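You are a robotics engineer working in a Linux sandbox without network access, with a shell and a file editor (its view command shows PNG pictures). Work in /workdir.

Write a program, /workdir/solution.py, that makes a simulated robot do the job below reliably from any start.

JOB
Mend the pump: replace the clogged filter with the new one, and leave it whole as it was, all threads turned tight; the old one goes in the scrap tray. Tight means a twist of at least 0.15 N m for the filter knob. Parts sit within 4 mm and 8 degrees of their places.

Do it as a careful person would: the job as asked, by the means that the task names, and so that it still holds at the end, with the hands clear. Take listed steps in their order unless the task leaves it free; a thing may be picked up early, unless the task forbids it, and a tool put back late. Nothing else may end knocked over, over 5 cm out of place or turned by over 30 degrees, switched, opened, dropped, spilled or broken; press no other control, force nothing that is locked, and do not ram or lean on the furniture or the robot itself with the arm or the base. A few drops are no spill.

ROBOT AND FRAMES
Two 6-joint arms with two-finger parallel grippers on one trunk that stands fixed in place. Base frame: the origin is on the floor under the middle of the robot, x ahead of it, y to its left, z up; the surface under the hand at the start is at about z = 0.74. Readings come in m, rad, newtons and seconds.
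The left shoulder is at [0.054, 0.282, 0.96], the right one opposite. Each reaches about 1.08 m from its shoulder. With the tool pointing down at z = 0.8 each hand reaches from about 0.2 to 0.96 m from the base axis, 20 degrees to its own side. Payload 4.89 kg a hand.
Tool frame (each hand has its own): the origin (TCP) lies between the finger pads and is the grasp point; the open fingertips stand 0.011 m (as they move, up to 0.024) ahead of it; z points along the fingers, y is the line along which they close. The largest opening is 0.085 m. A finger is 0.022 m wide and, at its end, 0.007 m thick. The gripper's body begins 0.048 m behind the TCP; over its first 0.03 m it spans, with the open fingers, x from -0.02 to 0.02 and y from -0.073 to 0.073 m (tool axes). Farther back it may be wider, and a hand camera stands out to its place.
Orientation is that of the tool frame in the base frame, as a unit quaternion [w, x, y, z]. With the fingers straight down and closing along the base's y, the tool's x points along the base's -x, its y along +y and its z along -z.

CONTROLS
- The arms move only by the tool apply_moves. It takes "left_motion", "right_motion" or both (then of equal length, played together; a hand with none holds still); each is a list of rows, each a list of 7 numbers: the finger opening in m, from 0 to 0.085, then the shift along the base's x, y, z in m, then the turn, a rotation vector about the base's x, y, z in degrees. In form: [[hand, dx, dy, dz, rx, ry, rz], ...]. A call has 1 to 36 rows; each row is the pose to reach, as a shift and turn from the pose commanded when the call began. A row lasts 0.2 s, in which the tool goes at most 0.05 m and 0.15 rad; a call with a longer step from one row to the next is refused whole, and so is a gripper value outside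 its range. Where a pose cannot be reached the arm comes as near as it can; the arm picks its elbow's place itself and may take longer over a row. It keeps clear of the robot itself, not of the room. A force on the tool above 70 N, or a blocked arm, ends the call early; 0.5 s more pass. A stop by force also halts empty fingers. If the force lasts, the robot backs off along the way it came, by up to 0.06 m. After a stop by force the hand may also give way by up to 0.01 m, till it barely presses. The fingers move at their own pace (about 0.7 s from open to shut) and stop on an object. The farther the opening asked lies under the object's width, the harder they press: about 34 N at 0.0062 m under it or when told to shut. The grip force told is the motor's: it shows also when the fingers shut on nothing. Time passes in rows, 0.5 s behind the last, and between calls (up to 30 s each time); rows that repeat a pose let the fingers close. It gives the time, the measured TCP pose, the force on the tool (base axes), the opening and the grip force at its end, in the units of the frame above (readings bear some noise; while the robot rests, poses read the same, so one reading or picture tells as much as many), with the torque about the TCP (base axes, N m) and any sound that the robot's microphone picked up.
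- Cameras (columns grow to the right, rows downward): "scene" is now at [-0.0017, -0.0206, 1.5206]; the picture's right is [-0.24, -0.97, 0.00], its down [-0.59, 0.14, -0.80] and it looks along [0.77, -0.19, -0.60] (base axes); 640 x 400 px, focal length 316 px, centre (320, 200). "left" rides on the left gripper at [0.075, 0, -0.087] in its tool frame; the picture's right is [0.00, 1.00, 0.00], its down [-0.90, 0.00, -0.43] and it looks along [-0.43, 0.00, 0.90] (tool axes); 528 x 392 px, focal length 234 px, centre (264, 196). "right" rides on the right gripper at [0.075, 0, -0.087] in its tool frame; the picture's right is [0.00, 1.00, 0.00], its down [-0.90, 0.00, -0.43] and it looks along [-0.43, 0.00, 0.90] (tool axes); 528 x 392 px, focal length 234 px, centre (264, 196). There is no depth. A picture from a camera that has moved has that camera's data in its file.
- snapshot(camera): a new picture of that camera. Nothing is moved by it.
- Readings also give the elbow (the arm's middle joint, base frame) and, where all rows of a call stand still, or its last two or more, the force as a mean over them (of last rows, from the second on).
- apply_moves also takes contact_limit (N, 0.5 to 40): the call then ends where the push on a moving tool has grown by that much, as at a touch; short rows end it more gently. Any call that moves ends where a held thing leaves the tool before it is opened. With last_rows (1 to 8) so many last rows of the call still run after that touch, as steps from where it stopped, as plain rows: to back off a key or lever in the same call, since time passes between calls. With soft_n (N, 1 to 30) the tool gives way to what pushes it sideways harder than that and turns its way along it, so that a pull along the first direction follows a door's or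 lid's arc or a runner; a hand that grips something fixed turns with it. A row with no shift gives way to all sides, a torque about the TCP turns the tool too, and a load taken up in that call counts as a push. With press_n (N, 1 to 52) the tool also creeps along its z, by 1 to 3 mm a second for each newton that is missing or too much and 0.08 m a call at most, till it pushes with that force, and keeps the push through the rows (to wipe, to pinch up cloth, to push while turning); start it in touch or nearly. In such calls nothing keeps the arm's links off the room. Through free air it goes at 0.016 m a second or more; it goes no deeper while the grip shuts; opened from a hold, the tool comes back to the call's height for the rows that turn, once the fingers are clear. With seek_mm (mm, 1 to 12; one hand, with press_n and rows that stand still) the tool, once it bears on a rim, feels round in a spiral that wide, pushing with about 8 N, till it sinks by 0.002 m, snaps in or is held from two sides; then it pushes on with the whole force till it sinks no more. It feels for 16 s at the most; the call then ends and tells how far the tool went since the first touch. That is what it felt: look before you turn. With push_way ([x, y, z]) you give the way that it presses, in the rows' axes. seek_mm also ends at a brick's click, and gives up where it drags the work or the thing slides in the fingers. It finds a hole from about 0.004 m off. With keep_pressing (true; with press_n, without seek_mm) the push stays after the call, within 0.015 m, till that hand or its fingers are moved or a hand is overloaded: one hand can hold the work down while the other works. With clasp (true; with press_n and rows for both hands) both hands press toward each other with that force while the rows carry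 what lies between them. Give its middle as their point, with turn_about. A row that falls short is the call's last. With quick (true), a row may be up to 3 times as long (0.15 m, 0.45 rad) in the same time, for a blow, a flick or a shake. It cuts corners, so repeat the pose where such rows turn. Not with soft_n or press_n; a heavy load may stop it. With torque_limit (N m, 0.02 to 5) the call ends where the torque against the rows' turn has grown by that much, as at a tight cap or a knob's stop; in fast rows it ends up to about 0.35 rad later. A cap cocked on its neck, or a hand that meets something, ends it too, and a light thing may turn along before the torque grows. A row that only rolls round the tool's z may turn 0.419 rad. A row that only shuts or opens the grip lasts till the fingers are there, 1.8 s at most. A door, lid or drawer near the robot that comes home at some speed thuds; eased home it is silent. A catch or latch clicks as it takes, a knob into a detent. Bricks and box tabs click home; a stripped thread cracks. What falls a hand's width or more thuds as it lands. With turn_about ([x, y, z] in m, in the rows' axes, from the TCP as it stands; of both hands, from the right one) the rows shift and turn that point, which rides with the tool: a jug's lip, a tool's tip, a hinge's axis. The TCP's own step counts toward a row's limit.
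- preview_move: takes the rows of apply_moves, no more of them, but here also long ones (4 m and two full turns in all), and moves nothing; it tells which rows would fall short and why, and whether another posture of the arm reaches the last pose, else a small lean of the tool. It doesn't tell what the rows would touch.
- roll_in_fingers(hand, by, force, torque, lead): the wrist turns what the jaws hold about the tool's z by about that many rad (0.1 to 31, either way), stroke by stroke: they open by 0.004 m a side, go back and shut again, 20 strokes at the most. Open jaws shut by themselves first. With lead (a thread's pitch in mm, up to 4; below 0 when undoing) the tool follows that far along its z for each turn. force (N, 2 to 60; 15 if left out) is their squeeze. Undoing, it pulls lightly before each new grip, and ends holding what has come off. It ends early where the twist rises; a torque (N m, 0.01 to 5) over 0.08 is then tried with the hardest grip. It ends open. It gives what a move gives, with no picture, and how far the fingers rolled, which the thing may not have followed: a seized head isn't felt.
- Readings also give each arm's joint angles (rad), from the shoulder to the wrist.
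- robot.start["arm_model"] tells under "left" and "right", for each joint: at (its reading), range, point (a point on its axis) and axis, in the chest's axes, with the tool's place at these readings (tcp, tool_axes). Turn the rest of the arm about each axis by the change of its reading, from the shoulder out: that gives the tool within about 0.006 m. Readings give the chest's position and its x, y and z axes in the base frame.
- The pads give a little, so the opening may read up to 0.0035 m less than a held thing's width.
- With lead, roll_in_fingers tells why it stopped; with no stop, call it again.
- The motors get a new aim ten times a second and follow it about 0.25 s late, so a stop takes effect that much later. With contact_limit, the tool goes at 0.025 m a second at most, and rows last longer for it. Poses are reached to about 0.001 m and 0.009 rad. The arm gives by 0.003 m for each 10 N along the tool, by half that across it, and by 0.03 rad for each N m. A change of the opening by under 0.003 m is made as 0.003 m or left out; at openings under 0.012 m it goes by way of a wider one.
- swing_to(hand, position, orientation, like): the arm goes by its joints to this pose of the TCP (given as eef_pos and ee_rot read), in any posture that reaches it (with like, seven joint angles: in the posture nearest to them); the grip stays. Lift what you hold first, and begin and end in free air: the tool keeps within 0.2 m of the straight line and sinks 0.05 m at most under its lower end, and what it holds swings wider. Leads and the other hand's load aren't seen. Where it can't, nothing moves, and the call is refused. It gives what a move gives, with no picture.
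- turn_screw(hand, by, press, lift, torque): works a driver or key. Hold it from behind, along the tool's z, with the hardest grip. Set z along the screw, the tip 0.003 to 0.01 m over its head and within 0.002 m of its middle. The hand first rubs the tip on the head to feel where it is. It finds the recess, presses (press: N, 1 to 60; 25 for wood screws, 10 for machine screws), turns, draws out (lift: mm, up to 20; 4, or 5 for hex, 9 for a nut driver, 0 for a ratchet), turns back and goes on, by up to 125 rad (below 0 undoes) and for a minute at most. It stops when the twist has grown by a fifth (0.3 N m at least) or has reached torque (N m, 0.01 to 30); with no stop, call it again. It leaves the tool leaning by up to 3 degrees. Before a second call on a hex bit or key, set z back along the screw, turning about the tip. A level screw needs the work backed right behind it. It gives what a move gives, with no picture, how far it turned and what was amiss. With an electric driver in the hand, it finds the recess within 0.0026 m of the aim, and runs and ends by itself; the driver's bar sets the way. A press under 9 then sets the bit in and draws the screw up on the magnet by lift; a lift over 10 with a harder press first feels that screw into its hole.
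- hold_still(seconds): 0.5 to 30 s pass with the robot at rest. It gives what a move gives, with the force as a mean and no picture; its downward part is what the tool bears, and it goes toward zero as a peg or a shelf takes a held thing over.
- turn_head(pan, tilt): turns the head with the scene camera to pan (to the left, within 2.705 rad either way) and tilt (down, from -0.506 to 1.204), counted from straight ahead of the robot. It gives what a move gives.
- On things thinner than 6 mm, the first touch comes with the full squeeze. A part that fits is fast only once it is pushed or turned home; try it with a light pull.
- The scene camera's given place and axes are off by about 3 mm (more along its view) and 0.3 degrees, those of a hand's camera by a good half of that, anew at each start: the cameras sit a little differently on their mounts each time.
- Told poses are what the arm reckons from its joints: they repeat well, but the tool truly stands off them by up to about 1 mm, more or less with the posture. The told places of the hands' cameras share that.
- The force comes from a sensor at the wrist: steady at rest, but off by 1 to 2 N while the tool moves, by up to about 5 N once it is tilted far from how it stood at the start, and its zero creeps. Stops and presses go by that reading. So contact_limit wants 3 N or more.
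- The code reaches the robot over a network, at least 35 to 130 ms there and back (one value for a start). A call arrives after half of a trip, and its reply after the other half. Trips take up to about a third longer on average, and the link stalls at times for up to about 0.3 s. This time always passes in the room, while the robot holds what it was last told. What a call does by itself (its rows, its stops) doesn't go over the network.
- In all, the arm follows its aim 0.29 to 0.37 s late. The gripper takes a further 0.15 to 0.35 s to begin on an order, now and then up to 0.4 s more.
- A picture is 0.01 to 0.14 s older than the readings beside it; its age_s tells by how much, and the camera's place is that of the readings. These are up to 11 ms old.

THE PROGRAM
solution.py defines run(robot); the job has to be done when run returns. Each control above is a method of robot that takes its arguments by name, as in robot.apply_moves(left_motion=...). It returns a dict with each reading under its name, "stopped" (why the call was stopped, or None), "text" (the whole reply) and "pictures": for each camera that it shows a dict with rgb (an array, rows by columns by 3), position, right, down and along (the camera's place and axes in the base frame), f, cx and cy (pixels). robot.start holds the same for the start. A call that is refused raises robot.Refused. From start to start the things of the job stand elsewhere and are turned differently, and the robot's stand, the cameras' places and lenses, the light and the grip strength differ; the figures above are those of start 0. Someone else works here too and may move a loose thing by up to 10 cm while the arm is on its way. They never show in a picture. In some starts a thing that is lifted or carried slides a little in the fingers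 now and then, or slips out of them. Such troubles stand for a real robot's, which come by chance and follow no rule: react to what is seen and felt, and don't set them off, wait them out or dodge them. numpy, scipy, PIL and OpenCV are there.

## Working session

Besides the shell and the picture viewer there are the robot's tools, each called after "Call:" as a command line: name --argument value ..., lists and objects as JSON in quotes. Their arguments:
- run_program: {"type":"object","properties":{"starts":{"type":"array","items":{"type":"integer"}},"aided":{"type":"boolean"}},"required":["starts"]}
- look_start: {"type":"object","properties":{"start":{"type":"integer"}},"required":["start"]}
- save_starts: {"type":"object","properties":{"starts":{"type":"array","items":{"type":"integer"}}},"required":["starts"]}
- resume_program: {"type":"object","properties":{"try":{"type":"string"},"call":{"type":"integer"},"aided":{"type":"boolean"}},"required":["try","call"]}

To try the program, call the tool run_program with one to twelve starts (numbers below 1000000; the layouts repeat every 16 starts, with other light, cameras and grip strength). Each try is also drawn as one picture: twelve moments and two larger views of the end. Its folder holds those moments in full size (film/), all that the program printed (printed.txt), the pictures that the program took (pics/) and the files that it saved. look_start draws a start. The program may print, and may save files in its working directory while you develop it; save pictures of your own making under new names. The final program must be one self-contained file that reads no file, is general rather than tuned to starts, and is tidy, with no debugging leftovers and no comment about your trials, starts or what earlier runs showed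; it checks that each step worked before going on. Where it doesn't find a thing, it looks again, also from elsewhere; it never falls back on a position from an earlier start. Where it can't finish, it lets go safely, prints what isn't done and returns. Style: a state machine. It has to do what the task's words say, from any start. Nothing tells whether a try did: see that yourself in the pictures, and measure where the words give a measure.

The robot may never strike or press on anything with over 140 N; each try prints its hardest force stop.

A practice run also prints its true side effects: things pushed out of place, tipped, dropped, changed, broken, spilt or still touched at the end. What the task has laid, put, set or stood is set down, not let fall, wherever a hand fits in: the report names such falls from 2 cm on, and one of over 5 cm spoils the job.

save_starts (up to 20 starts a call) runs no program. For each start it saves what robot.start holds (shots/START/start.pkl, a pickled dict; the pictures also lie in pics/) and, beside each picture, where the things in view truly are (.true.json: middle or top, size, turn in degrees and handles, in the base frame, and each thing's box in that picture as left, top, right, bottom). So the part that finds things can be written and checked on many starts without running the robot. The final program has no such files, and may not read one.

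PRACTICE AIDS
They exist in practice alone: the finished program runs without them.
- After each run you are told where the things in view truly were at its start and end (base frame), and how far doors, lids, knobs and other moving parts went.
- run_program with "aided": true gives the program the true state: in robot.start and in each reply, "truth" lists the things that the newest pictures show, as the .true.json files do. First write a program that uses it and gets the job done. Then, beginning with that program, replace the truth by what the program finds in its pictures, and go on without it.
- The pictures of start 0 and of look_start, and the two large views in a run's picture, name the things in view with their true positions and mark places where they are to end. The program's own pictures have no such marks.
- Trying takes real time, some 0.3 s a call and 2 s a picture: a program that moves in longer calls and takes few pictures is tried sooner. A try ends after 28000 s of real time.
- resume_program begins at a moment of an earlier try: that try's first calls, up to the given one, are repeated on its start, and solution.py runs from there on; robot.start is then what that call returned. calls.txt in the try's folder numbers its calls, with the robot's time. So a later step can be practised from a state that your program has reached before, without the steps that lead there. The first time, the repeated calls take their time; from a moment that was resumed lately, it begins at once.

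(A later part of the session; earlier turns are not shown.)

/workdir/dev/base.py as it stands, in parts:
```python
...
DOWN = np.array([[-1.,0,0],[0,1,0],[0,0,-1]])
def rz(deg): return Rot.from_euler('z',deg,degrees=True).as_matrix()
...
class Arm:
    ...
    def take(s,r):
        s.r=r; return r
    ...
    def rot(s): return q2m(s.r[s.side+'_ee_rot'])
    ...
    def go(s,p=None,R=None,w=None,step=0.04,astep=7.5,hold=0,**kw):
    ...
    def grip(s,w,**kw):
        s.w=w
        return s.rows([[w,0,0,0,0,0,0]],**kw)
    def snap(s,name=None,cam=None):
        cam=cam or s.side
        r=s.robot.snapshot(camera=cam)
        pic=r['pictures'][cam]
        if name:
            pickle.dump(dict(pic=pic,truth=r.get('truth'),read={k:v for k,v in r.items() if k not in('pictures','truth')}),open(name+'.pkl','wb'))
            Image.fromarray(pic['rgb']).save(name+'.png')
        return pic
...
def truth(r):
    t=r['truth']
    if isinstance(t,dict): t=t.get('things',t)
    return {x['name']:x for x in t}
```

View /workdir/m1.png

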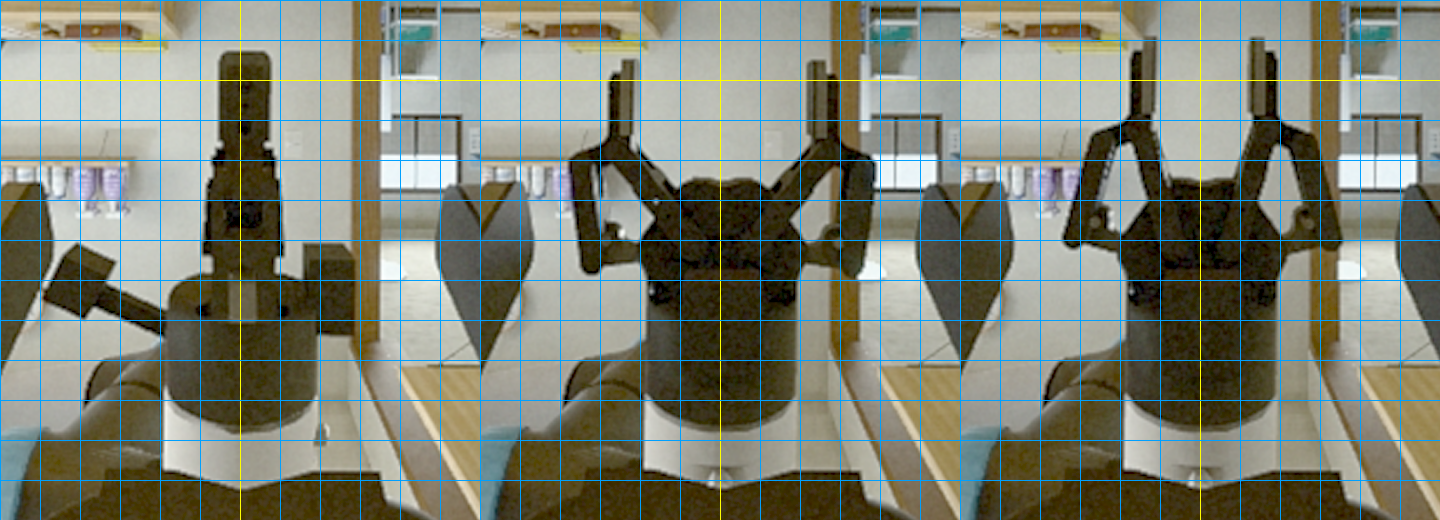

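```bash
cd /workdir; tail -2 runs/006_start0/calls.txt; cat > dev/e6.py <<'E'
def T(r,n):
    t=truth(r).get(n); return t and (t['centre'],t['yaw'],t['tilt'])
def run(robot):
    A=Arm(robot,'right')
    def tq(tag):
        r=A.take(robot.hold_still(seconds=0.5)); 
        print(tag,'yaw %.1f'%Rot.from_matrix(A.rot@DOWN.T).as_rotvec(degrees=True)[2],r['right_ft_torque'],r['right_mean force'],r['right_gripper_width'],r['right_grip_force'],T(r,'filter knob'),T(r,'bath water pump'),[k for k in r if 'sound' in k or 'heard' in k], r['text'][r['text'].find('head pan'):][30:])
    A.go([0.781,-0.030,0.8915],rz(40)@DOWN); tq('open'); tq('open')
    A.snap()
    A.grip(0.0); tq('shut')
    for i in range(8):
        A.go(R=rz(1.5)@A.R); tq('undo')
    for i in range(3):
        A.go(R=rz(10)@A.R); tq('undo')
    for i in range(40):
        r=A.go(R=rz(-2)@A.R); print(r['text'][r['text'].find('head pan'):][30:],end=''); tq('do')
        if abs(A.r['right_ft_torque'][2])>0.6: break
E
cat dev/base.py dev/e6.py > solution.py
```

```text
192 483.3 s roll_in_fingers
193 483.3 s snapshot
```

Call:
resume_program --try "runs/006_start0" --call 193 --aided true

```text
start 0: the program ran to its end; ended at 587 s after 108 calls; force stops 0; side effects: pump knob is still touched; picture: runs/007_start0/film.png
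truly, at the start (base frame, m): new filter middle [0.799, 0.189, 0.771], turned 55.0 degrees; filter cage middle [0.781, -0.03, 0.833], turned -90.0 degrees; filter end plate middle [0.781, -0.03, 0.859], turned -90.0 degrees; filter knob middle [0.781, -0.03, 0.875], turned -90.0 degrees; clogged filter middle [0.781, -0.03, 0.831], turned -90.0 degrees; pump scrap top [0.801, -0.215, 0.758], turned -90.0 degrees; bath water pump middle [0.795, -0.03, 0.812], turned -90.0 degrees
truly, at the end (base frame, m): new filter middle [0.72, 0.167, 0.771], turned 56.0 degrees; filter cage middle [0.781, -0.029, 0.833], turned -92.0 degrees; filter end plate middle [0.782, -0.03, 0.859], turned -85.0 degrees; filter knob middle [0.781, -0.03, 0.875], turned 170.0 degrees; clogged filter middle [0.801, -0.214, 0.775], turned -89.0 degrees; pump scrap top [0.801, -0.215, 0.758], turned -90.0 degrees; bath water pump middle [0.795, -0.03, 0.813], turned -91.0 degrees; slate service board middle [0.781, -0.03, 0.759], turned -90.0 degrees; pump leaflet middle [0.993, -0.088, 0.873], turned -90.0 degrees; scrap tray middle [0.801, -0.215, 0.765], turned -90.0 degrees
], -91.0, 0) [] ]
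]do yaw 36.5 [0.07, 0.03, 0.23] [0.14, -0.74, 0.21] 0.0291 33.8 ([0.781, -0.03, 0.875], -170.0, 0) ([0.795, -0.03, 0.812], -91.0, 0) [] ]
]do yaw 34.2 [-0.06, -0.05, 0.26] [-0.49, -0.11, -0.13] 0.0291 33.5 ([0.781, -0.03, 0.875], -172.0, 0) ([0.795, -0.03, 0.812], -91.0, 0) [] ]
]do yaw 32.4 [-0.08, -0.01, 0.29] [-0.13, 0.39, 0.75] 0.0297 33.9 ([0.781, -0.03, 0.875], -174.0, 0) ([0.795, -0.03, 0.812], -91.0, 0) [] ]
]do yaw 30.3 [-0.01, -0.04, 0.31] [0.09, -0.37, 0.58] 0.0297 33.9 ([0.781, -0.03, 0.875], -175.0, 0) ([0.795, -0.03, 0.812], -91.0, 0) [] ]
]do yaw 28.4 [0.05, 0.02, 0.24] [0.12, -0.58, 0.71] 0.0297 33.9 ([0.781, -0.03, 0.875], -177.0, 0) ([0.795, -0.03, 0.812], -91.0, 0) [] ]
]do yaw 26.6 [-0.04, 0.03, 0.35] [-0.9, -2.71, 0.82] 0.0297 34.3 ([0.781, -0.03, 0.875], -178.0, 0) ([0.795, -0.03, 0.813], -91.0, 0) [] ]
]do yaw 24.7 [0.02, -0.06, 0.38] [-0.58, -0.94, 0.55] 0.0297 34.0 ([0.781, -0.03, 0.875], 180.0, 0) ([0.795, -0.03, 0.813], -91.0, 0) [] ]
]do yaw 22.8 [0.05, 0.04, 0.42] [0.15, -0.84, 0.43] 0.0297 33.5 ([0.781, -0.03, 0.875], 178.0, 0) ([0.795, -0.03, 0.813], -91.0, 0) [] ]
]do yaw 20.8 [0.0, 0.0, 0.45] [0.43, -0.7, 0.46] 0.0297 33.5 ([0.781, -0.03, 0.875], 176.0, 0) ([0.795, -0.03, 0.812], -91.0, 0) [] ]
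]do yaw 18.8 [0.06, -0.08, 0.45] [2.13, -1.49, 0.58] 0.0297 33.6 ([0.781, -0.03, 0.875], 175.0, 0) ([0.795, -0.03, 0.813], -91.0, 0) [] ]
]do yaw 16.9 [0.08, -0.12, 0.56] [0.34, -0.74, 0.36] 0.0297 33.7 ([0.781, -0.03, 0.875], 173.0, 0) ([0.795, -0.03, 0.813], -91.0, 0) [] ]
]do yaw 14.6 [-0.01, 0.06, 0.48] [0.74, -2.81, 0.24] 0.0297 33.6 ([0.781, -0.03, 0.875], 172.0, 0) ([0.795, -0.03, 0.813], -91.0, 0) [] ]
]do yaw 12.9 [-0.04, 0.01, 0.51] [2.01, -1.23, 0.59] 0.0297 33.6 ([0.781, -0.03, 0.875], 171.0, 0) ([0.795, -0.03, 0.813], -91.0, 0) [] ]
]do yaw 10.7 [0.05, 0.07, 0.39] [1.04, -0.81, 0.56] 0.0297 34.3 ([0.781, -0.03, 0.875], 171.0, 0) ([0.795, -0.03, 0.813], -91.0, 0) [] ]
]do yaw 8.6 [-0.08, -0.02, 0.28] [-0.25, -2.34, 0.77] 0.0297 34.0 ([0.781, -0.03, 0.875], 170.0, 0) ([0.795, -0.03, 0.813], -91.0, 0) [] ]
]do yaw 6.5 [0.06, 0.02, 0.3] [0.16, -1.29, -0.02] 0.0297 33.7 ([0.781, -0.03, 0.875], 170.0, 0) ([0.795, -0.03, 0.813], -91.0, 0) [] ]
]do yaw 4.5 [0.11, 0.05, 0.31] [0.33, -1.16, 0.9] 0.0297 33.5 ([0.781, -0.03, 0.875], 170.0, 0) ([0.795, -0.03, 0.813], -91.0, 0) [] ]
]do yaw 2.4 [-0.13, 0.0, 0.31] [0.28, -2.23, 0.71] 0.0297 33.5 ([0.781, -0.03, 0.875], 170.0, 0) ([0.795, -0.03, 0.813], -91.0, 0) [] ]
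```

```bash
cd /workdir; R=$(ls -d runs/* | tail -1); cut -c1-170 $R/printed.txt | grep -v '^$' | sed 's/\[0.7[0-9]*, -0.0[0-9]*, 0.8[0-9]*\],//g'
```

```text
open yaw 39.9 [0.1, 0.01, 0.0] [-0.25, -0.62, 0.84] 0.0441 0.0 ( -170.0, 0) ( -89.0, 0) [] ]
open yaw 39.9 [0.08, 0.0, 0.0] [-0.23, -0.57, 0.91] 0.0441 0.0 ( -170.0, 0) ( -89.0, 0) [] ]
shut yaw 39.9 [0.03, 0.01, 0.0] [0.37, -0.94, 0.99] 0.0297 34.4 ( -170.0, 0) ( -89.0, 0) [] ]
undo yaw 41.1 [0.05, 0.0, -0.22] [0.1, -0.66, 0.54] 0.0297 34.0 ( -169.0, 0) ( -89.0, 0) [] ]
undo yaw 42.8 [0.07, 0.05, -0.18] [0.29, -0.5, 0.61] 0.0297 34.0 ( -167.0, 0) ( -89.0, 0) [] ]
undo yaw 44.0 [0.06, 0.01, -0.16] [0.09, -0.46, 0.93] 0.0297 34.3 ( -166.0, 0) ( -89.0, 0) [] ]
undo yaw 45.6 [0.03, -0.08, -0.14] [-0.6, -0.1, 0.7] 0.0297 34.0 ( -164.0, 0) ( -89.0, 0) [] ]
undo yaw 47.0 [0.01, -0.05, -0.15] [-0.39, -0.07, 1.0] 0.0297 34.3 ( -163.0, 0) ( -89.0, 0) [] ]
undo yaw 48.5 [0.02, 0.13, -0.11] [0.54, -0.31, 0.72] 0.0297 33.6 ( -161.0, 0) ( -89.0, 0) [] ]
undo yaw 50.1 [0.06, 0.1, -0.1] [0.71, -0.05, 0.11] 0.0297 33.9 ( -160.0, 0) ( -89.0, 0) [] ]
undo yaw 51.6 [0.12, 0.0, -0.1] [-0.09, -0.61, 0.47] 0.0297 33.5 ( -158.0, 0) ( -89.0, 0) [] ]
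undo yaw 61.7 [-0.04, -0.02, -0.04] [-0.49, 0.35, 0.76] 0.0297 33.8 ( -148.0, 0) ( -89.0, 0) [] ]
undo yaw 71.8 [-0.02, 0.03, 0.01] [0.0, 0.32, 1.03] 0.0297 33.8 ( -138.0, 0) ( -89.0, 0) [] ]
undo yaw 82.0 [-0.01, 0.02, 0.0] [-0.04, 0.14, 0.69] 0.0297 33.3 ( -128.0, 0) ( -89.0, 0) [] ]
]do yaw 80.0 [0.03, 0.01, 0.01] [0.01, -0.08, 0.53] 0.0297 33.7 ( -130.0, 0) ( -89.0, 0) [] ]
]do yaw 78.0 [0.01, 0.04, 0.02] [0.3, -0.12, 0.31] 0.0297 33.7 ( -132.0, 0) ( -89.0, 0) [] ]
]do yaw 76.0 [-0.05, 0.06, 0.02] [-0.12, 0.19, 0.68] 0.0297 33.8 ( -133.0, 0) ( -91.0, 0) [] ]
]do yaw 74.0 [-0.07, 0.02, 0.02] [0.1, 0.08, 0.1] 0.0297 33.8 ( -135.0, 0) ( -91.0, 0) [] ]
]do yaw 72.0 [-0.03, 0.02, 0.03] [-0.26, -0.5, 0.47] 0.0297 33.6 ( -137.0, 0) ( -91.0, 0) [] ]
]do yaw 70.0 [0.02, -0.08, 0.03] [-0.55, -0.42, -0.25] 0.0297 34.3 ( -139.0, 0) ( -91.0, 0) [] ]
]do yaw 67.8 [0.09, 0.04, 0.03] [0.04, -0.55, 0.14] 0.0297 33.3 ( -141.0, 0) ( -91.0, 0) [] ]
]do yaw 65.9 [-0.02, 0.08, 0.03] [0.49, -0.39, 0.52] 0.0297 33.5 ( -143.0, 0) ( -91.0, 0) [] ]
]do yaw 64.1 [0.02, 0.02, 0.04] [-0.12, -0.3, 1.17] 0.0297 33.7 ( -145.0, 0) ( -91.0, 0) [] ]
]do yaw 61.8 [0.0, 0.02, 0.04] [-0.31, -0.38, 0.48] 0.0297 33.9 ( -147.0, 0) ( -91.0, 0) [] ]
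]do yaw 59.8 [0.09, 0.13, 0.04] [0.89, -0.91, 0.78] 0.0297 33.9 ( -149.0, 0) ( -91.0, 0) [] ]
]do yaw 57.8 [-0.03, 0.11, 0.04] [0.67, -0.1, 0.49] 0.0297 34.0 ( -151.0, 0) ( -91.0, 0) [] ]
]do yaw 56.1 [0.02, -0.02, 0.0] [0.0, -0.46, 0.15] 0.0297 34.4 ( -153.0, 0) ( -91.0, 0) [] ]
]do yaw 54.1 [0.0, -0.05, 0.08] [-0.13, -0.68, 0.32] 0.0297 34.3 ( -155.0, 0) ( -91.0, 0) [] ]
]do yaw 52.2 [0.07, 0.07, 0.08] [0.18, -0.69, 0.33] 0.0297 33.8 ( -156.0, 0) ( -91.0, 0) [] ]
]do yaw 50.2 [0.0, -0.04, 0.12] [-0.1, -0.44, 0.52] 0.0297 33.8 ( -159.0, 0) ( -91.0, 0) [] ]
]do yaw 48.2 [-0.02, -0.05, 0.1] [-0.36, -0.78, 0.5] 0.0297 33.5 ( -160.0, 0) ( -91.0, 0) [] ]
]do yaw 46.3 [-0.04, -0.02, 0.13] [-0.17, -0.31, 0.74] 0.0297 33.8 ( -162.0, 0) ( -91.0, 0) [] ]
]do yaw 44.3 [0.09, -0.03, 0.17] [0.0, -0.54, 0.81] 0.0297 34.1 ( -164.0, 0) ( -91.0, 0) [] ]
]do yaw 42.3 [0.12, -0.04, 0.19] [-0.19, -1.48, 0.81] 0.0297 34.2 ( -166.0, 0) ( -91.0, 0) [] ]
]do yaw 40.2 [0.06, -0.04, 0.2] [-0.28, -1.02, 0.15] 0.0297 34.3 ( -168.0, 0) ( -91.0, 0) [] ]
]do yaw 38.3 [0.05, 0.09, 0.23] [0.75, -0.62, -0.15] 0.0291 33.9 ( -169.0, 0) ( -91.0, 0) [] ]
]do yaw 36.5 [0.07, 0.03, 0.23] [0.14, -0.74, 0.21] 0.0291 33.8 ( -170.0, 0) ( -91.0, 0) [] ]
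]do yaw 34.2 [-0.06, -0.05, 0.26] [-0.49, -0.11, -0.13] 0.0291 33.5 ( -172.0, 0) ( -91.0, 0) [] ]
]do yaw 32.4 [-0.08, -0.01, 0.29] [-0.13, 0.39, 0.75] 0.0297 33.9 ( -174.0, 0) ( -91.0, 0) [] ]
]do yaw 30.3 [-0.01, -0.04, 0.31] [0.09, -0.37, 0.58] 0.0297 33.9 ( -175.0, 0) ( -91.0, 0) [] ]
]do yaw 28.4 [0.05, 0.02, 0.24] [0.12, -0.58, 0.71] 0.0297 33.9 ( -177.0, 0) ( -91.0, 0) [] ]
]do yaw 26.6 [-0.04, 0.03, 0.35] [-0.9, -2.71, 0.82] 0.0297 34.3 ( -178.0, 0) ( -91.0, 0) [] ]
]do yaw 24.7 [0.02, -0.06, 0.38] [-0.58, -0.94, 0.55] 0.0297 34.0 ( 180.0, 0) ( -91.0, 0) [] ]
]do yaw 22.8 [0.05, 0.04, 0.42] [0.15, -0.84, 0.43] 0.0297 33.5 ( 178.0, 0) ( -91.0, 0) [] ]
]do yaw 20.8 [0.0, 0.0, 0.45] [0.43, -0.7, 0.46] 0.0297 33.5 ( 176.0, 0) ( -91.0, 0) [] ]
]do yaw 18.8 [0.06, -0.08, 0.45] [2.13, -1.49, 0.58] 0.0297 33.6 ( 175.0, 0) ( -91.0, 0) [] ]
]do yaw 16.9 [0.08, -0.12, 0.56] [0.34, -0.74, 0.36] 0.0297 33.7 ( 173.0, 0) ( -91.0, 0) [] ]
]do yaw 14.6 [-0.01, 0.06, 0.48] [0.74, -2.81, 0.24] 0.0297 33.6 ( 172.0, 0) ( -91.0, 0) [] ]
]do yaw 12.9 [-0.04, 0.01, 0.51] [2.01, -1.23, 0.59] 0.0297 33.6 ( 171.0, 0) ( -91.0, 0) [] ]
]do yaw 10.7 [0.05, 0.07, 0.39] [1.04, -0.81, 0.56] 0.0297 34.3 ( 171.0, 0) ( -91.0, 0) [] ]
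]do yaw 8.6 [-0.08, -0.02, 0.28] [-0.25, -2.34, 0.77] 0.0297 34.0 ( 170.0, 0) ( -91.0, 0) [] ]
]do yaw 6.5 [0.06, 0.02, 0.3] [0.16, -1.29, -0.02] 0.0297 33.7 ( 170.0, 0) ( -91.0, 0) [] ]
]do yaw 4.5 [0.11, 0.05, 0.31] [0.33, -1.16, 0.9] 0.0297 33.5 ( 170.0, 0) ( -91.0, 0) [] ]
]do yaw 2.4 [-0.13, 0.0, 0.31] [0.28, -2.23, 0.71] 0.0297 33.5 ( 170.0, 0) ( -91.0, 0) [] ]
```

```bash
cd /workdir; cat > dev/ik_test.py <<'E'
import pickle, numpy as np
from scipy.spatial.transform import Rotation as Rot
d=pickle.load(open('shots/0/start.pkl','rb'))
class Arm:
    def __init__(s, model, chest):
        pts=np.array(model['point'])+chest; ax=np.array(model['axis'])
        s.hip=pts[0]; s.spin=ax[0][2]
        n=ax[1]
        flat=lambda v: v-n*(v@n)
        s.offset=float((pts[6]-pts[0])@n)
        s.upper=np.linalg.norm(flat(pts[3]-pts[1])); s.fore=np.linalg.norm(flat(pts[4]-pts[3]))
        s.link=abs((pts[6]-pts[5])@ax[5])
        s.tool=abs((np.array(model['tcp'])+chest-pts[5])@ax[6])
        s.side=np.sign(s.hip[1])
    def joints(s,p,R):
        z=R[:,2]; w=p-s.tool*z-s.hip
        head=np.arctan2(w[1],w[0])-np.arcsin(s.offset/np.hypot(w[0],w[1]))
        n=np.array([-np.sin(head),np.cos(head),0])
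        a=np.cross(z,n); sin5=np.linalg.norm(a); a/=sin5
        v=w-s.offset*n-s.link*a
        D=np.linalg.norm(v)
        roll=np.arctan2(a@R[:,1],-a@R[:,0])
        return head,s.upper+s.fore-D,np.arcsin(sin5),roll
DOWN = np.array([[-1.,0,0],[0,1,0],[0,0,-1]])
E=lambda ax,a: Rot.from_euler(ax,a,degrees=True).as_matrix()
for side in ['left','right']:
    A=Arm(d['arm_model'][side],np.array(d['chest position'])); print(vars(A))
    if side=='left':
        print(A.joints(np.array([0.7598,-0.0296,0.9504]),E('y',-40)@DOWN),'J [0.499, 0.714, 0.0, 1.405, 2.752, 1.883, 0.393]')
        print(A.joints(np.array([0.7755,0.1305,0.9299]),E('x',-60)@E('z',-90)@DOWN),'[-0.077, 0.719, 0.0, 1.435, 2.032, 0.527, -1.717]')
    else:
        print(A.joints(np.array([0.781,-0.03,0.8916]),E('z',119.74)@DOWN),'[0.33, 0.887, 0.0, 0.929, 1.81, 1.567, -1.759]')
    for P in [(0.781,-0.03),(0.831,-0.03),(0.831,0.02),(0.781,0.07),(0.781,0.12)]:
        print(P,[round(A.joints(np.array([*P,z]),E('y',-t)@DOWN)[1],3) for z,t in [(0.85,0),(0.92,0),(0.95,0),(0.92,15)]])
E
python3 dev/ik_test.py
```

```text
{'hip': array([0.06  , 0.4201, 0.9601]), 'spin': np.float64(-1.0), 'offset': -0.13398556, 'upper': np.float64(0.4250003998071135), 'fore': np.float64(0.3919478888967787), 'link': np.float64(0.10002620999999998), 'tool': np.float64(0.2420613399999998), 'side': np.float64(1.0)}
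(np.float64(-0.49964954386856575), np.float64(0.1933882971454125), np.float64(1.2577365994027576), np.float64(-0.3960487974683573)) J [0.499, 0.714, 0.0, 1.405, 2.752, 1.883, 0.393]
(np.float64(0.07588973389301333), np.float64(0.19994226140273919), np.float64(0.5285627214874004), np.float64(1.7217115919286667)) [-0.077, 0.719, 0.0, 1.435, 2.032, 0.527, -1.717]
(0.781, -0.03) [np.float64(0.066), np.float64(0.051), np.float64(0.042), np.float64(0.107)]
(0.831, -0.03) [np.float64(0.023), np.float64(0.009), np.float64(0.001), np.float64(0.066)]
(0.831, 0.02) [np.float64(0.047), np.float64(0.032), np.float64(0.024), np.float64(0.091)]
(0.781, 0.07) [np.float64(0.114), np.float64(0.098), np.float64(0.089), np.float64(0.158)]
(0.781, 0.12) [np.float64(0.135), np.float64(0.118), np.float64(0.109), np.float64(0.18)]
{'hip': array([ 0.06  , -0.4199,  0.9601]), 'spin': np.float64(1.0), 'offset': 0.13412574, 'upper': np.float64(0.4250056345518334), 'fore': np.float64(0.39202707784545854), 'link': np.float64(0.09995260999999998), 'tool': np.float64(0.24205205999999999), 'side': np.float64(-1.0)}
(np.float64(0.3313619068405026), np.float64(0.08741917466397109), np.float64(1.5707963267948966), np.float64(-1.7584953394975076)) [0.33, 0.887, 0.0, 0.929, 1.81, 1.567, -1.759]
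(0.781, -0.03) [np.float64(0.096), np.float64(0.08), np.float64(0.071), np.float64(0.139)]
(0.831, -0.03) [np.float64(0.052), np.float64(0.037), np.float64(0.029), np.float64(0.096)]
(0.831, 0.02) [np.float64(0.028), np.float64(0.014), np.float64(0.006), np.float64(0.072)]
(0.781, 0.07) [np.float64(0.044), np.float64(0.029), np.float64(0.021), np.float64(0.085)]
(0.781, 0.12) [np.float64(0.015), np.float64(0.001), np.float64(-0.007), np.float64(0.054)]
```

```bash
cd /workdir; cat > dev/aided1.py <<'E'
import pickle
import numpy as np
from scipy.spatial.transform import Rotation as Rot

UP = np.array([0., 0., 1.])
DOWN = np.array([[-1., 0, 0], [0, 1, 0], [0, 0, -1]])
def attitude(yaw, tilt=0.):
    return Rot.from_euler('ZY', [yaw, -tilt], degrees=True).as_matrix() @ DOWN
def tip_ahead(w):
    return float(np.interp(w, [0, .02, .03, .04, .05, .06, .07, .085], [.0237, .0239, .0232, .0222, .0205, .0186, .0159, .0107]))

class Hand:
    def __init__(s, robot, side):
        s.robot, s.side, s.last = robot, side, robot.start
        m = robot.start['arm_model'][side]; chest = np.array(robot.start['chest position'])
        pts = np.array(m['point']) + chest; ax = np.array(m['axis']); n = ax[1]
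        flat = lambda v: np.linalg.norm(v - n * (v @ n))
        s.hip = pts[0]; s.offset = (pts[6] - pts[0]) @ n
        s.span = flat(pts[3] - pts[1]) + flat(pts[4] - pts[3])
        s.link = abs((pts[6] - pts[5]) @ ax[5]); s.tool = abs((np.array(m['tcp']) + chest - pts[5]) @ ax[6])
        s.w = 0.085; s.sync(); s.home = s.p.copy()
    def posture(s, p, R):
        z = R[:, 2]; w = p - s.tool * z - s.hip
        head = np.arctan2(w[1], w[0]) - np.arcsin(np.clip(s.offset / np.hypot(w[0], w[1]), -1, 1))
        n = np.array([-np.sin(head), np.cos(head), 0]); a = np.cross(z, n); a /= np.linalg.norm(a)
        return s.span - np.linalg.norm(w - s.offset * n - s.link * a), np.arctan2(a @ R[:, 1], -a @ R[:, 0])
    def read(s, k): return s.last[s.side + '_' + k]
    @property
    def pos(s): return np.array(s.read('eef_pos'))
    @property
    def rot(s):
        q = s.read('ee_rot'); return Rot.from_quat([q[1], q[2], q[3], q[0]]).as_matrix()
    def sync(s):
        s.p, s.R = s.pos, s.rot
        s.yaw = np.degrees(np.arctan2(-s.R[0, 1], s.R[1, 1]))
        ref = np.degrees(np.arctan2(s.p[1] - s.hip[1], s.p[0] - s.hip[0]))
        s.yaw = ref + (s.yaw - ref + 180) % 360 - 180
        f = np.array([np.cos(np.radians(s.yaw)), np.sin(np.radians(s.yaw)), 0])
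        s.tilt = np.degrees(np.arctan2(s.R[:, 2] @ f, -s.R[2, 2]))
    def take(s, r):
        s.last = r; LOG(s, r); return r
    def go(s, p=None, yaw=None, tilt=None, w=None, step=0.04, hold=0, **kw):
        p = s.p if p is None else np.array(p, float)
        yaw = s.yaw if yaw is None else yaw; tilt = s.tilt if tilt is None else tilt
        if w is not None: s.w = w
        dy, dt = yaw - s.yaw, tilt - s.tilt
        astep = 20 if max(abs(tilt), abs(s.tilt)) < 2 and np.linalg.norm(p - s.p) < 1e-4 and np.linalg.norm(s.R[:2,2])<0.003 else 7
        n = int(max(1, np.ceil(np.linalg.norm(p - s.p) / step), np.ceil(np.hypot(dy, dt) / astep)))
        way = [(s.p + (p - s.p) * i / n, s.yaw + dy * i / n, s.tilt + dt * i / n) for i in range(1, n + 1)]
        way += way[-1:] * hold
        for k in range(0, len(way), 36):
            part = way[k:k + 36]
            rows = [[float(v) for v in (s.w, *(q - s.p), *Rot.from_matrix(attitude(a, b) @ s.R.T).as_rotvec(degrees=True))] for q, a, b in part]
            r = s.take(s.robot.apply_moves(**{s.side + '_motion': rows}, **kw))
            if r['stopped']:
                s.sync(); return r
            s.p, s.yaw, s.tilt = part[-1]; s.R = attitude(s.yaw, s.tilt)
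        return r
    def grip(s, w):
        s.w = w
        return s.take(s.robot.apply_moves(**{s.side + '_motion': [[w, 0, 0, 0, 0, 0, 0]]}))
    def snap(s, name, cam=None):
        cam = cam or s.side
        r = s.robot.snapshot(camera=cam); update(r)
        G['n'] += 1
        pickle.dump(dict(pic=r['pictures'][cam], truth=dict(G['truth']), side=s.side, read={k: v for k, v in s.last.items() if k not in ('pictures', 'truth')}), open('%03d_%s.pkl' % (G['n'], name), 'wb'))

NAMES = {'knob': 'filter knob', 'plate': 'filter end plate', 'cage': 'filter cage', 'old': 'clogged filter', 'new': 'new filter', 'tray': 'scrap tray', 'pump': 'bath water pump'}
G = dict(truth={}, n=0, held=None, rel=None, seen={})
def update(r):
    for t in r['truth']: G['truth'][t['name']] = t
def where(n): return np.array(G['truth'][NAMES[n]]['centre'])
def LOG(h, r):
    update(r)
    extra = r['text'][r['text'].find('head pan'):].split('\n')[1:]
    extra = [e[:110] for e in extra if 'changed by as much' not in e]
    if extra: print('   t', r['t'], extra)
    for n, tn in NAMES.items():
        t = G['truth'].get(tn)
        if not t: continue
        c = np.array(t['centre'])
        if n == G['held']:
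            rel = h.rot.T @ (c - h.pos)
            if G['rel'] is None: G['rel'] = (rel, t['tilt'])
            elif np.linalg.norm(rel - G['rel'][0]) > 0.0016 or abs(t['tilt'] - G['rel'][1]) > 2:
                print('!! SLIDE t', r['t'], n, np.round((rel - G['rel'][0]) * 1000, 1), 'tilt', t['tilt'], 'at', t['centre'], 'tcp', h.pos, 'w', h.read('gripper_width'), h.read('grip_force')); G['rel'] = (rel, t['tilt'])
        elif n in G['seen'] and np.linalg.norm(c - G['seen'][n]) > 0.006:
            print('!! MOVED t', r['t'], n, G['seen'][n], '->', c, 'tilt', t['tilt'], h.side, h.pos)
        G['seen'][n] = c

#            radius height finger-tip height above foot, open, shut
PART = {'knob': (.015, .018, .0025, .05, .02), 'plate': (.025, .014, .0052, .046, .015), 'cage': (.0235, .038, .016, .068, .042),
        'old': (.019, .034, .012, .058, .031), 'new': (.019, .034, .012, .058, .031)}
GRIPW = {'knob': .03, 'plate': .026, 'cage': .047, 'old': .031, 'new': .031}

def grid(x, y, z, d=0.008):
    ax = [np.linspace(a, b, int(np.ceil((b - a) / d)) + 1) for a, b in (x, y, z)]
    return np.stack(np.meshgrid(*ax), -1).reshape(-1, 3)
def hull(w):
    t = tip_ahead(w); h = w / 2
    half = np.vstack([grid((-.011, .011), (h, h + .007), (t - .007, t)), grid((-.011, .011), (h, h + .013), (t - .04, t - .007)),
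                      grid((-.018, .018), (h, h + .033), (t - .055, t - .043)), grid((-.02, .02), (0, .075), (-.1, -.06), .012)])
    return np.vstack([half, half * [1, -1, 1], grid((-.057, .04), (-.038, .038), (-.2, -.08), .015), grid((.04, .1), (-.02, .02), (-.125, -.08), .012)])
def box(P, c, half):
    q = np.abs(P - c) - half
    return np.linalg.norm(np.maximum(q, 0), axis=1) + np.minimum(q.max(1), 0)
def clearance(P, pump, others):
    Q = P - pump
    d = [box(Q, [0, 0, .012], [.041, .041, .012]), box(Q, [0, 0, .03], [.028, .028, .03]), box(Q, [.042, 0, .045], [.015, .008, .008]),
         np.maximum(np.hypot(Q[:, 0], Q[:, 1]) - .025, Q[:, 2] - .13), box(P, where('tray'), [.055, .055, .011]),
         (0.113 - Q[:, 0]) * 0.89 + (Q[:, 2] + .014) * 0.45]
    for n in others: d.append(np.linalg.norm(P - where(n), axis=1) - .03)
    return min(x.min() for x in d)

def run(robot):
    update(robot.start)
    L, Rr = Hand(robot, 'left'), Hand(robot, 'right'); hands = [L, Rr]
    pump = where('knob') * [1, 1, 0] + [0, 0, .754]
    main = max(hands, key=lambda h: h.posture(pump + .17 * UP, DOWN)[0])
    active = [None]
    def use(h):
        o = L if h is Rr else Rr
        rest = np.array([0.55, pump[1] + np.sign(o.hip[1]) * 0.36, 1.05])
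        if np.linalg.norm(o.p - rest) > .01:
            if o.p[2] < .92: o.go([o.p[0], o.p[1], .92])
            o.go(rest, 0, 0, w=.085)
    def heading(h, p): return np.degrees(np.arctan2(p[1] - h.hip[1], p[0] - h.hip[0])) + np.sign(h.hip[1]) * 0
    def tcp_for(n, foot, yaw, tilt):
        R = attitude(yaw, tilt)
        return foot + UP * (PART[n][2] + 0.011 * abs(np.sin(np.radians(tilt)))) - R[:, 2] * tip_ahead(GRIPW[n])
    def foot_of(n): return where(n) - UP * PART[n][1] / 2
    def plan(n, foot, dest, on_pump):
        best = None
        H = hull(PART[n][3])
        for h in hands:
            for tilt in ([0] if n in ('knob', 'plate') else [0, 15]):
                for yaw in ([0] if on_pump else range(-150, 151, 15)):
                    R = attitude(yaw, tilt); p = tcp_for(n, foot, yaw, tilt)
                    top = p.copy(); top[2] = max(p[2] + .06, .915)
                    m1, roll = h.posture(top, R)
                    m2 = min(h.posture(tcp_for(n, d, 0, tilt), attitude(0, tilt))[0] for d in dest)
                    if min(m1, m2) < .008 or abs(roll) > 2.9: continue
                    c = .02 if on_pump else clearance(H @ R.T + p, pump, [])
                    score = min(c, .015) * 1000 - abs(yaw) * .02 - tilt * .2 + min(m1, m2, .03) * 200 + (h is main)
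                    if best is None or score > best[0]: best = (score, h, yaw, tilt, c, m1, m2)
        print('plan', n, best and (best[1].side, *np.round(best[2:], 3)))
        return best[1:4]
    def pick(n, dest, on_pump):
        for attempt in range(4):
            foot = foot_of(n)
            if G['truth'][NAMES[n]]['tilt'] > 10:
                print('NOT UPRIGHT', n, G['truth'][NAMES[n]]); raise StopIteration
            if np.linalg.norm((foot - pump)[:2]) > .01: on_pump = False
            h, yaw, tilt = plan(n, foot, dest, on_pump); use(h)
            p = tcp_for(n, foot, yaw, tilt)
            if h.p[2] < .915: h.go([*h.p[:2], .915])
            h.go([*p[:2], max(.915, p[2] + .035)], yaw, tilt, w=PART[n][3]); h.snap(n + '_above')
            if np.linalg.norm(foot_of(n) - foot) > .002: continue
            if not on_pump:
                h.go(p + .045 * UP); h.snap(n + '_near')
                if np.linalg.norm(foot_of(n) - foot) > .002: continue
            h.go(p, step=.01, contact_limit=6); h.snap(n + '_pre')
            if np.linalg.norm(foot_of(n) - foot) > .002: continue
            h.grip(PART[n][4]); print('gripped', n, 't', h.last['t'], h.read('gripper_width'), h.read('grip_force'), h.read('force')); h.snap(n + '_grip')
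            G['held'], G['rel'] = n, None; LOG(h, h.last)
            return h
    def lost(h, n):
        if np.linalg.norm(where(n) - h.pos) > .045:
            print('!! LOST', n, G['truth'][NAMES[n]]); G['held'] = None
            h.snap(n + '_lost'); h.snap(n + '_lost_scene', 'scene'); h.go([h.p[0] - .03, h.p[1], .95], w=.085); h.snap(n + '_lost2'); print('!! lies', G['truth'][NAMES[n]]); return True
    def take_off(n, dest, h=None):
        for attempt in range(3):
            if h is None: h = pick(n, [dest + .03 * UP], True)
            off = h.p - foot_of(n)
            on = np.linalg.norm((where(n) - pump)[:2]) < .01
            top = np.array([*h.p[:2], .876 + off[2]])
            if top[2] > h.p[2]: h.go(top, step=.015)
            h.snap(n + '_lifted')
            if lost(h, n): h = None; continue
            h.go([*(dest + off)[:2], top[2]], 0, step=.03)
            if lost(h, n): h = None; continue
            h.go(dest + off + .012 * UP, step=.03); h.snap(n + '_carried')
            if lost(h, n): h = None; continue
            h.go(dest + off - .004 * UP, step=.002, contact_limit=3.5); print('put', n, h.pos, where(n))
            G['held'] = None
            h.grip(PART[n][3]); h.go(h.p + .045 * UP); h.snap(n + '_parked'); return
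    def put_on(n, z):
        for attempt in range(3):
            h = pick(n, [pump + (.877 - .754) * UP], False)
            off = h.p - foot_of(n); zoff = off[2]
            h.go([*h.p[:2], .877 + zoff], step=.03); h.snap(n + '_lifted')
            if lost(h, n): continue
            tgt = tcp_for(n, pump + (.877 - .754) * UP, 0, h.tilt)
            h.go(tgt, 0, step=.03); h.snap(n + '_over')
            if lost(h, n): continue
            e = (pump - where(n)) * [1, 1, 0]
            if np.linalg.norm(e) > .0012: print('correct', e); h.go(h.p + e)
            h.go(h.p + UP * (z - foot_of(n)[2] - .003), step=.003, contact_limit=4); h.snap(n + '_down')
            print('down', n, 't', h.last['t'], h.pos, foot_of(n), G['truth'][NAMES[n]]['tilt'], h.read('force'))
            G['held'] = None
            if n != 'knob':
                h.grip(PART[n][3]); h.go([*h.p[:2], .92]); h.snap(n + '_on')
            return h
        raise StopIteration
    try:
        use(main)
        main.go(pump + [-.08, 0, .27], 0, 0); main.snap('survey'); main.snap('survey_scene', 'scene')
        p = tcp_for('knob', foot_of('knob'), 0, 0)
        main.go(p + .035 * UP, w=.05); main.snap('pump0')
        main.go(yaw=80); main.snap('pump1'); main.go(yaw=-80); main.snap('pump2'); main.go(yaw=0)
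        main.go(p, step=.01, contact_limit=5); main.snap('knob_pre')
        for k in range(4):
            r = main.take(robot.roll_in_fingers(hand=main.side, by=-31, force=20, lead=-1.0))
            if r['stopped']: break
        main.sync(); main.w = .02; G['held'], G['rel'] = 'knob', None; main.snap('knob_grip'); LOG(main, r)
        park = lambda k: pump + [-.145, k * .09, -.014]
        take_off('knob', park(0), main); take_off('plate', park(1)); take_off('cage', park(-1))
        take_off('old', where('tray') * [1, 1, 0] + .758 * UP)
        main.snap('mid_scene', 'scene')
        put_on('new', .814); put_on('cage', .814); put_on('plate', .852); h = put_on('knob', .866)
        for k in range(3):
            r = h.take(robot.roll_in_fingers(hand=h.side, by=31, force=20, lead=1.0, torque=.24)); h.sync()
            if r['stopped']: break
        h.w = .045; h.go(h.p + .035 * UP); h.go(yaw=0); h.snap('end'); h.go(h.p + [-.1, 0, .05]); h.snap('end2')
    except StopIteration:
        print('gave up')
    print({n: (G['truth'][t]['centre'], G['truth'][t]['tilt']) for n, t in NAMES.items()})
E
cp dev/aided1.py solution.py
```

```text
(no output)
```

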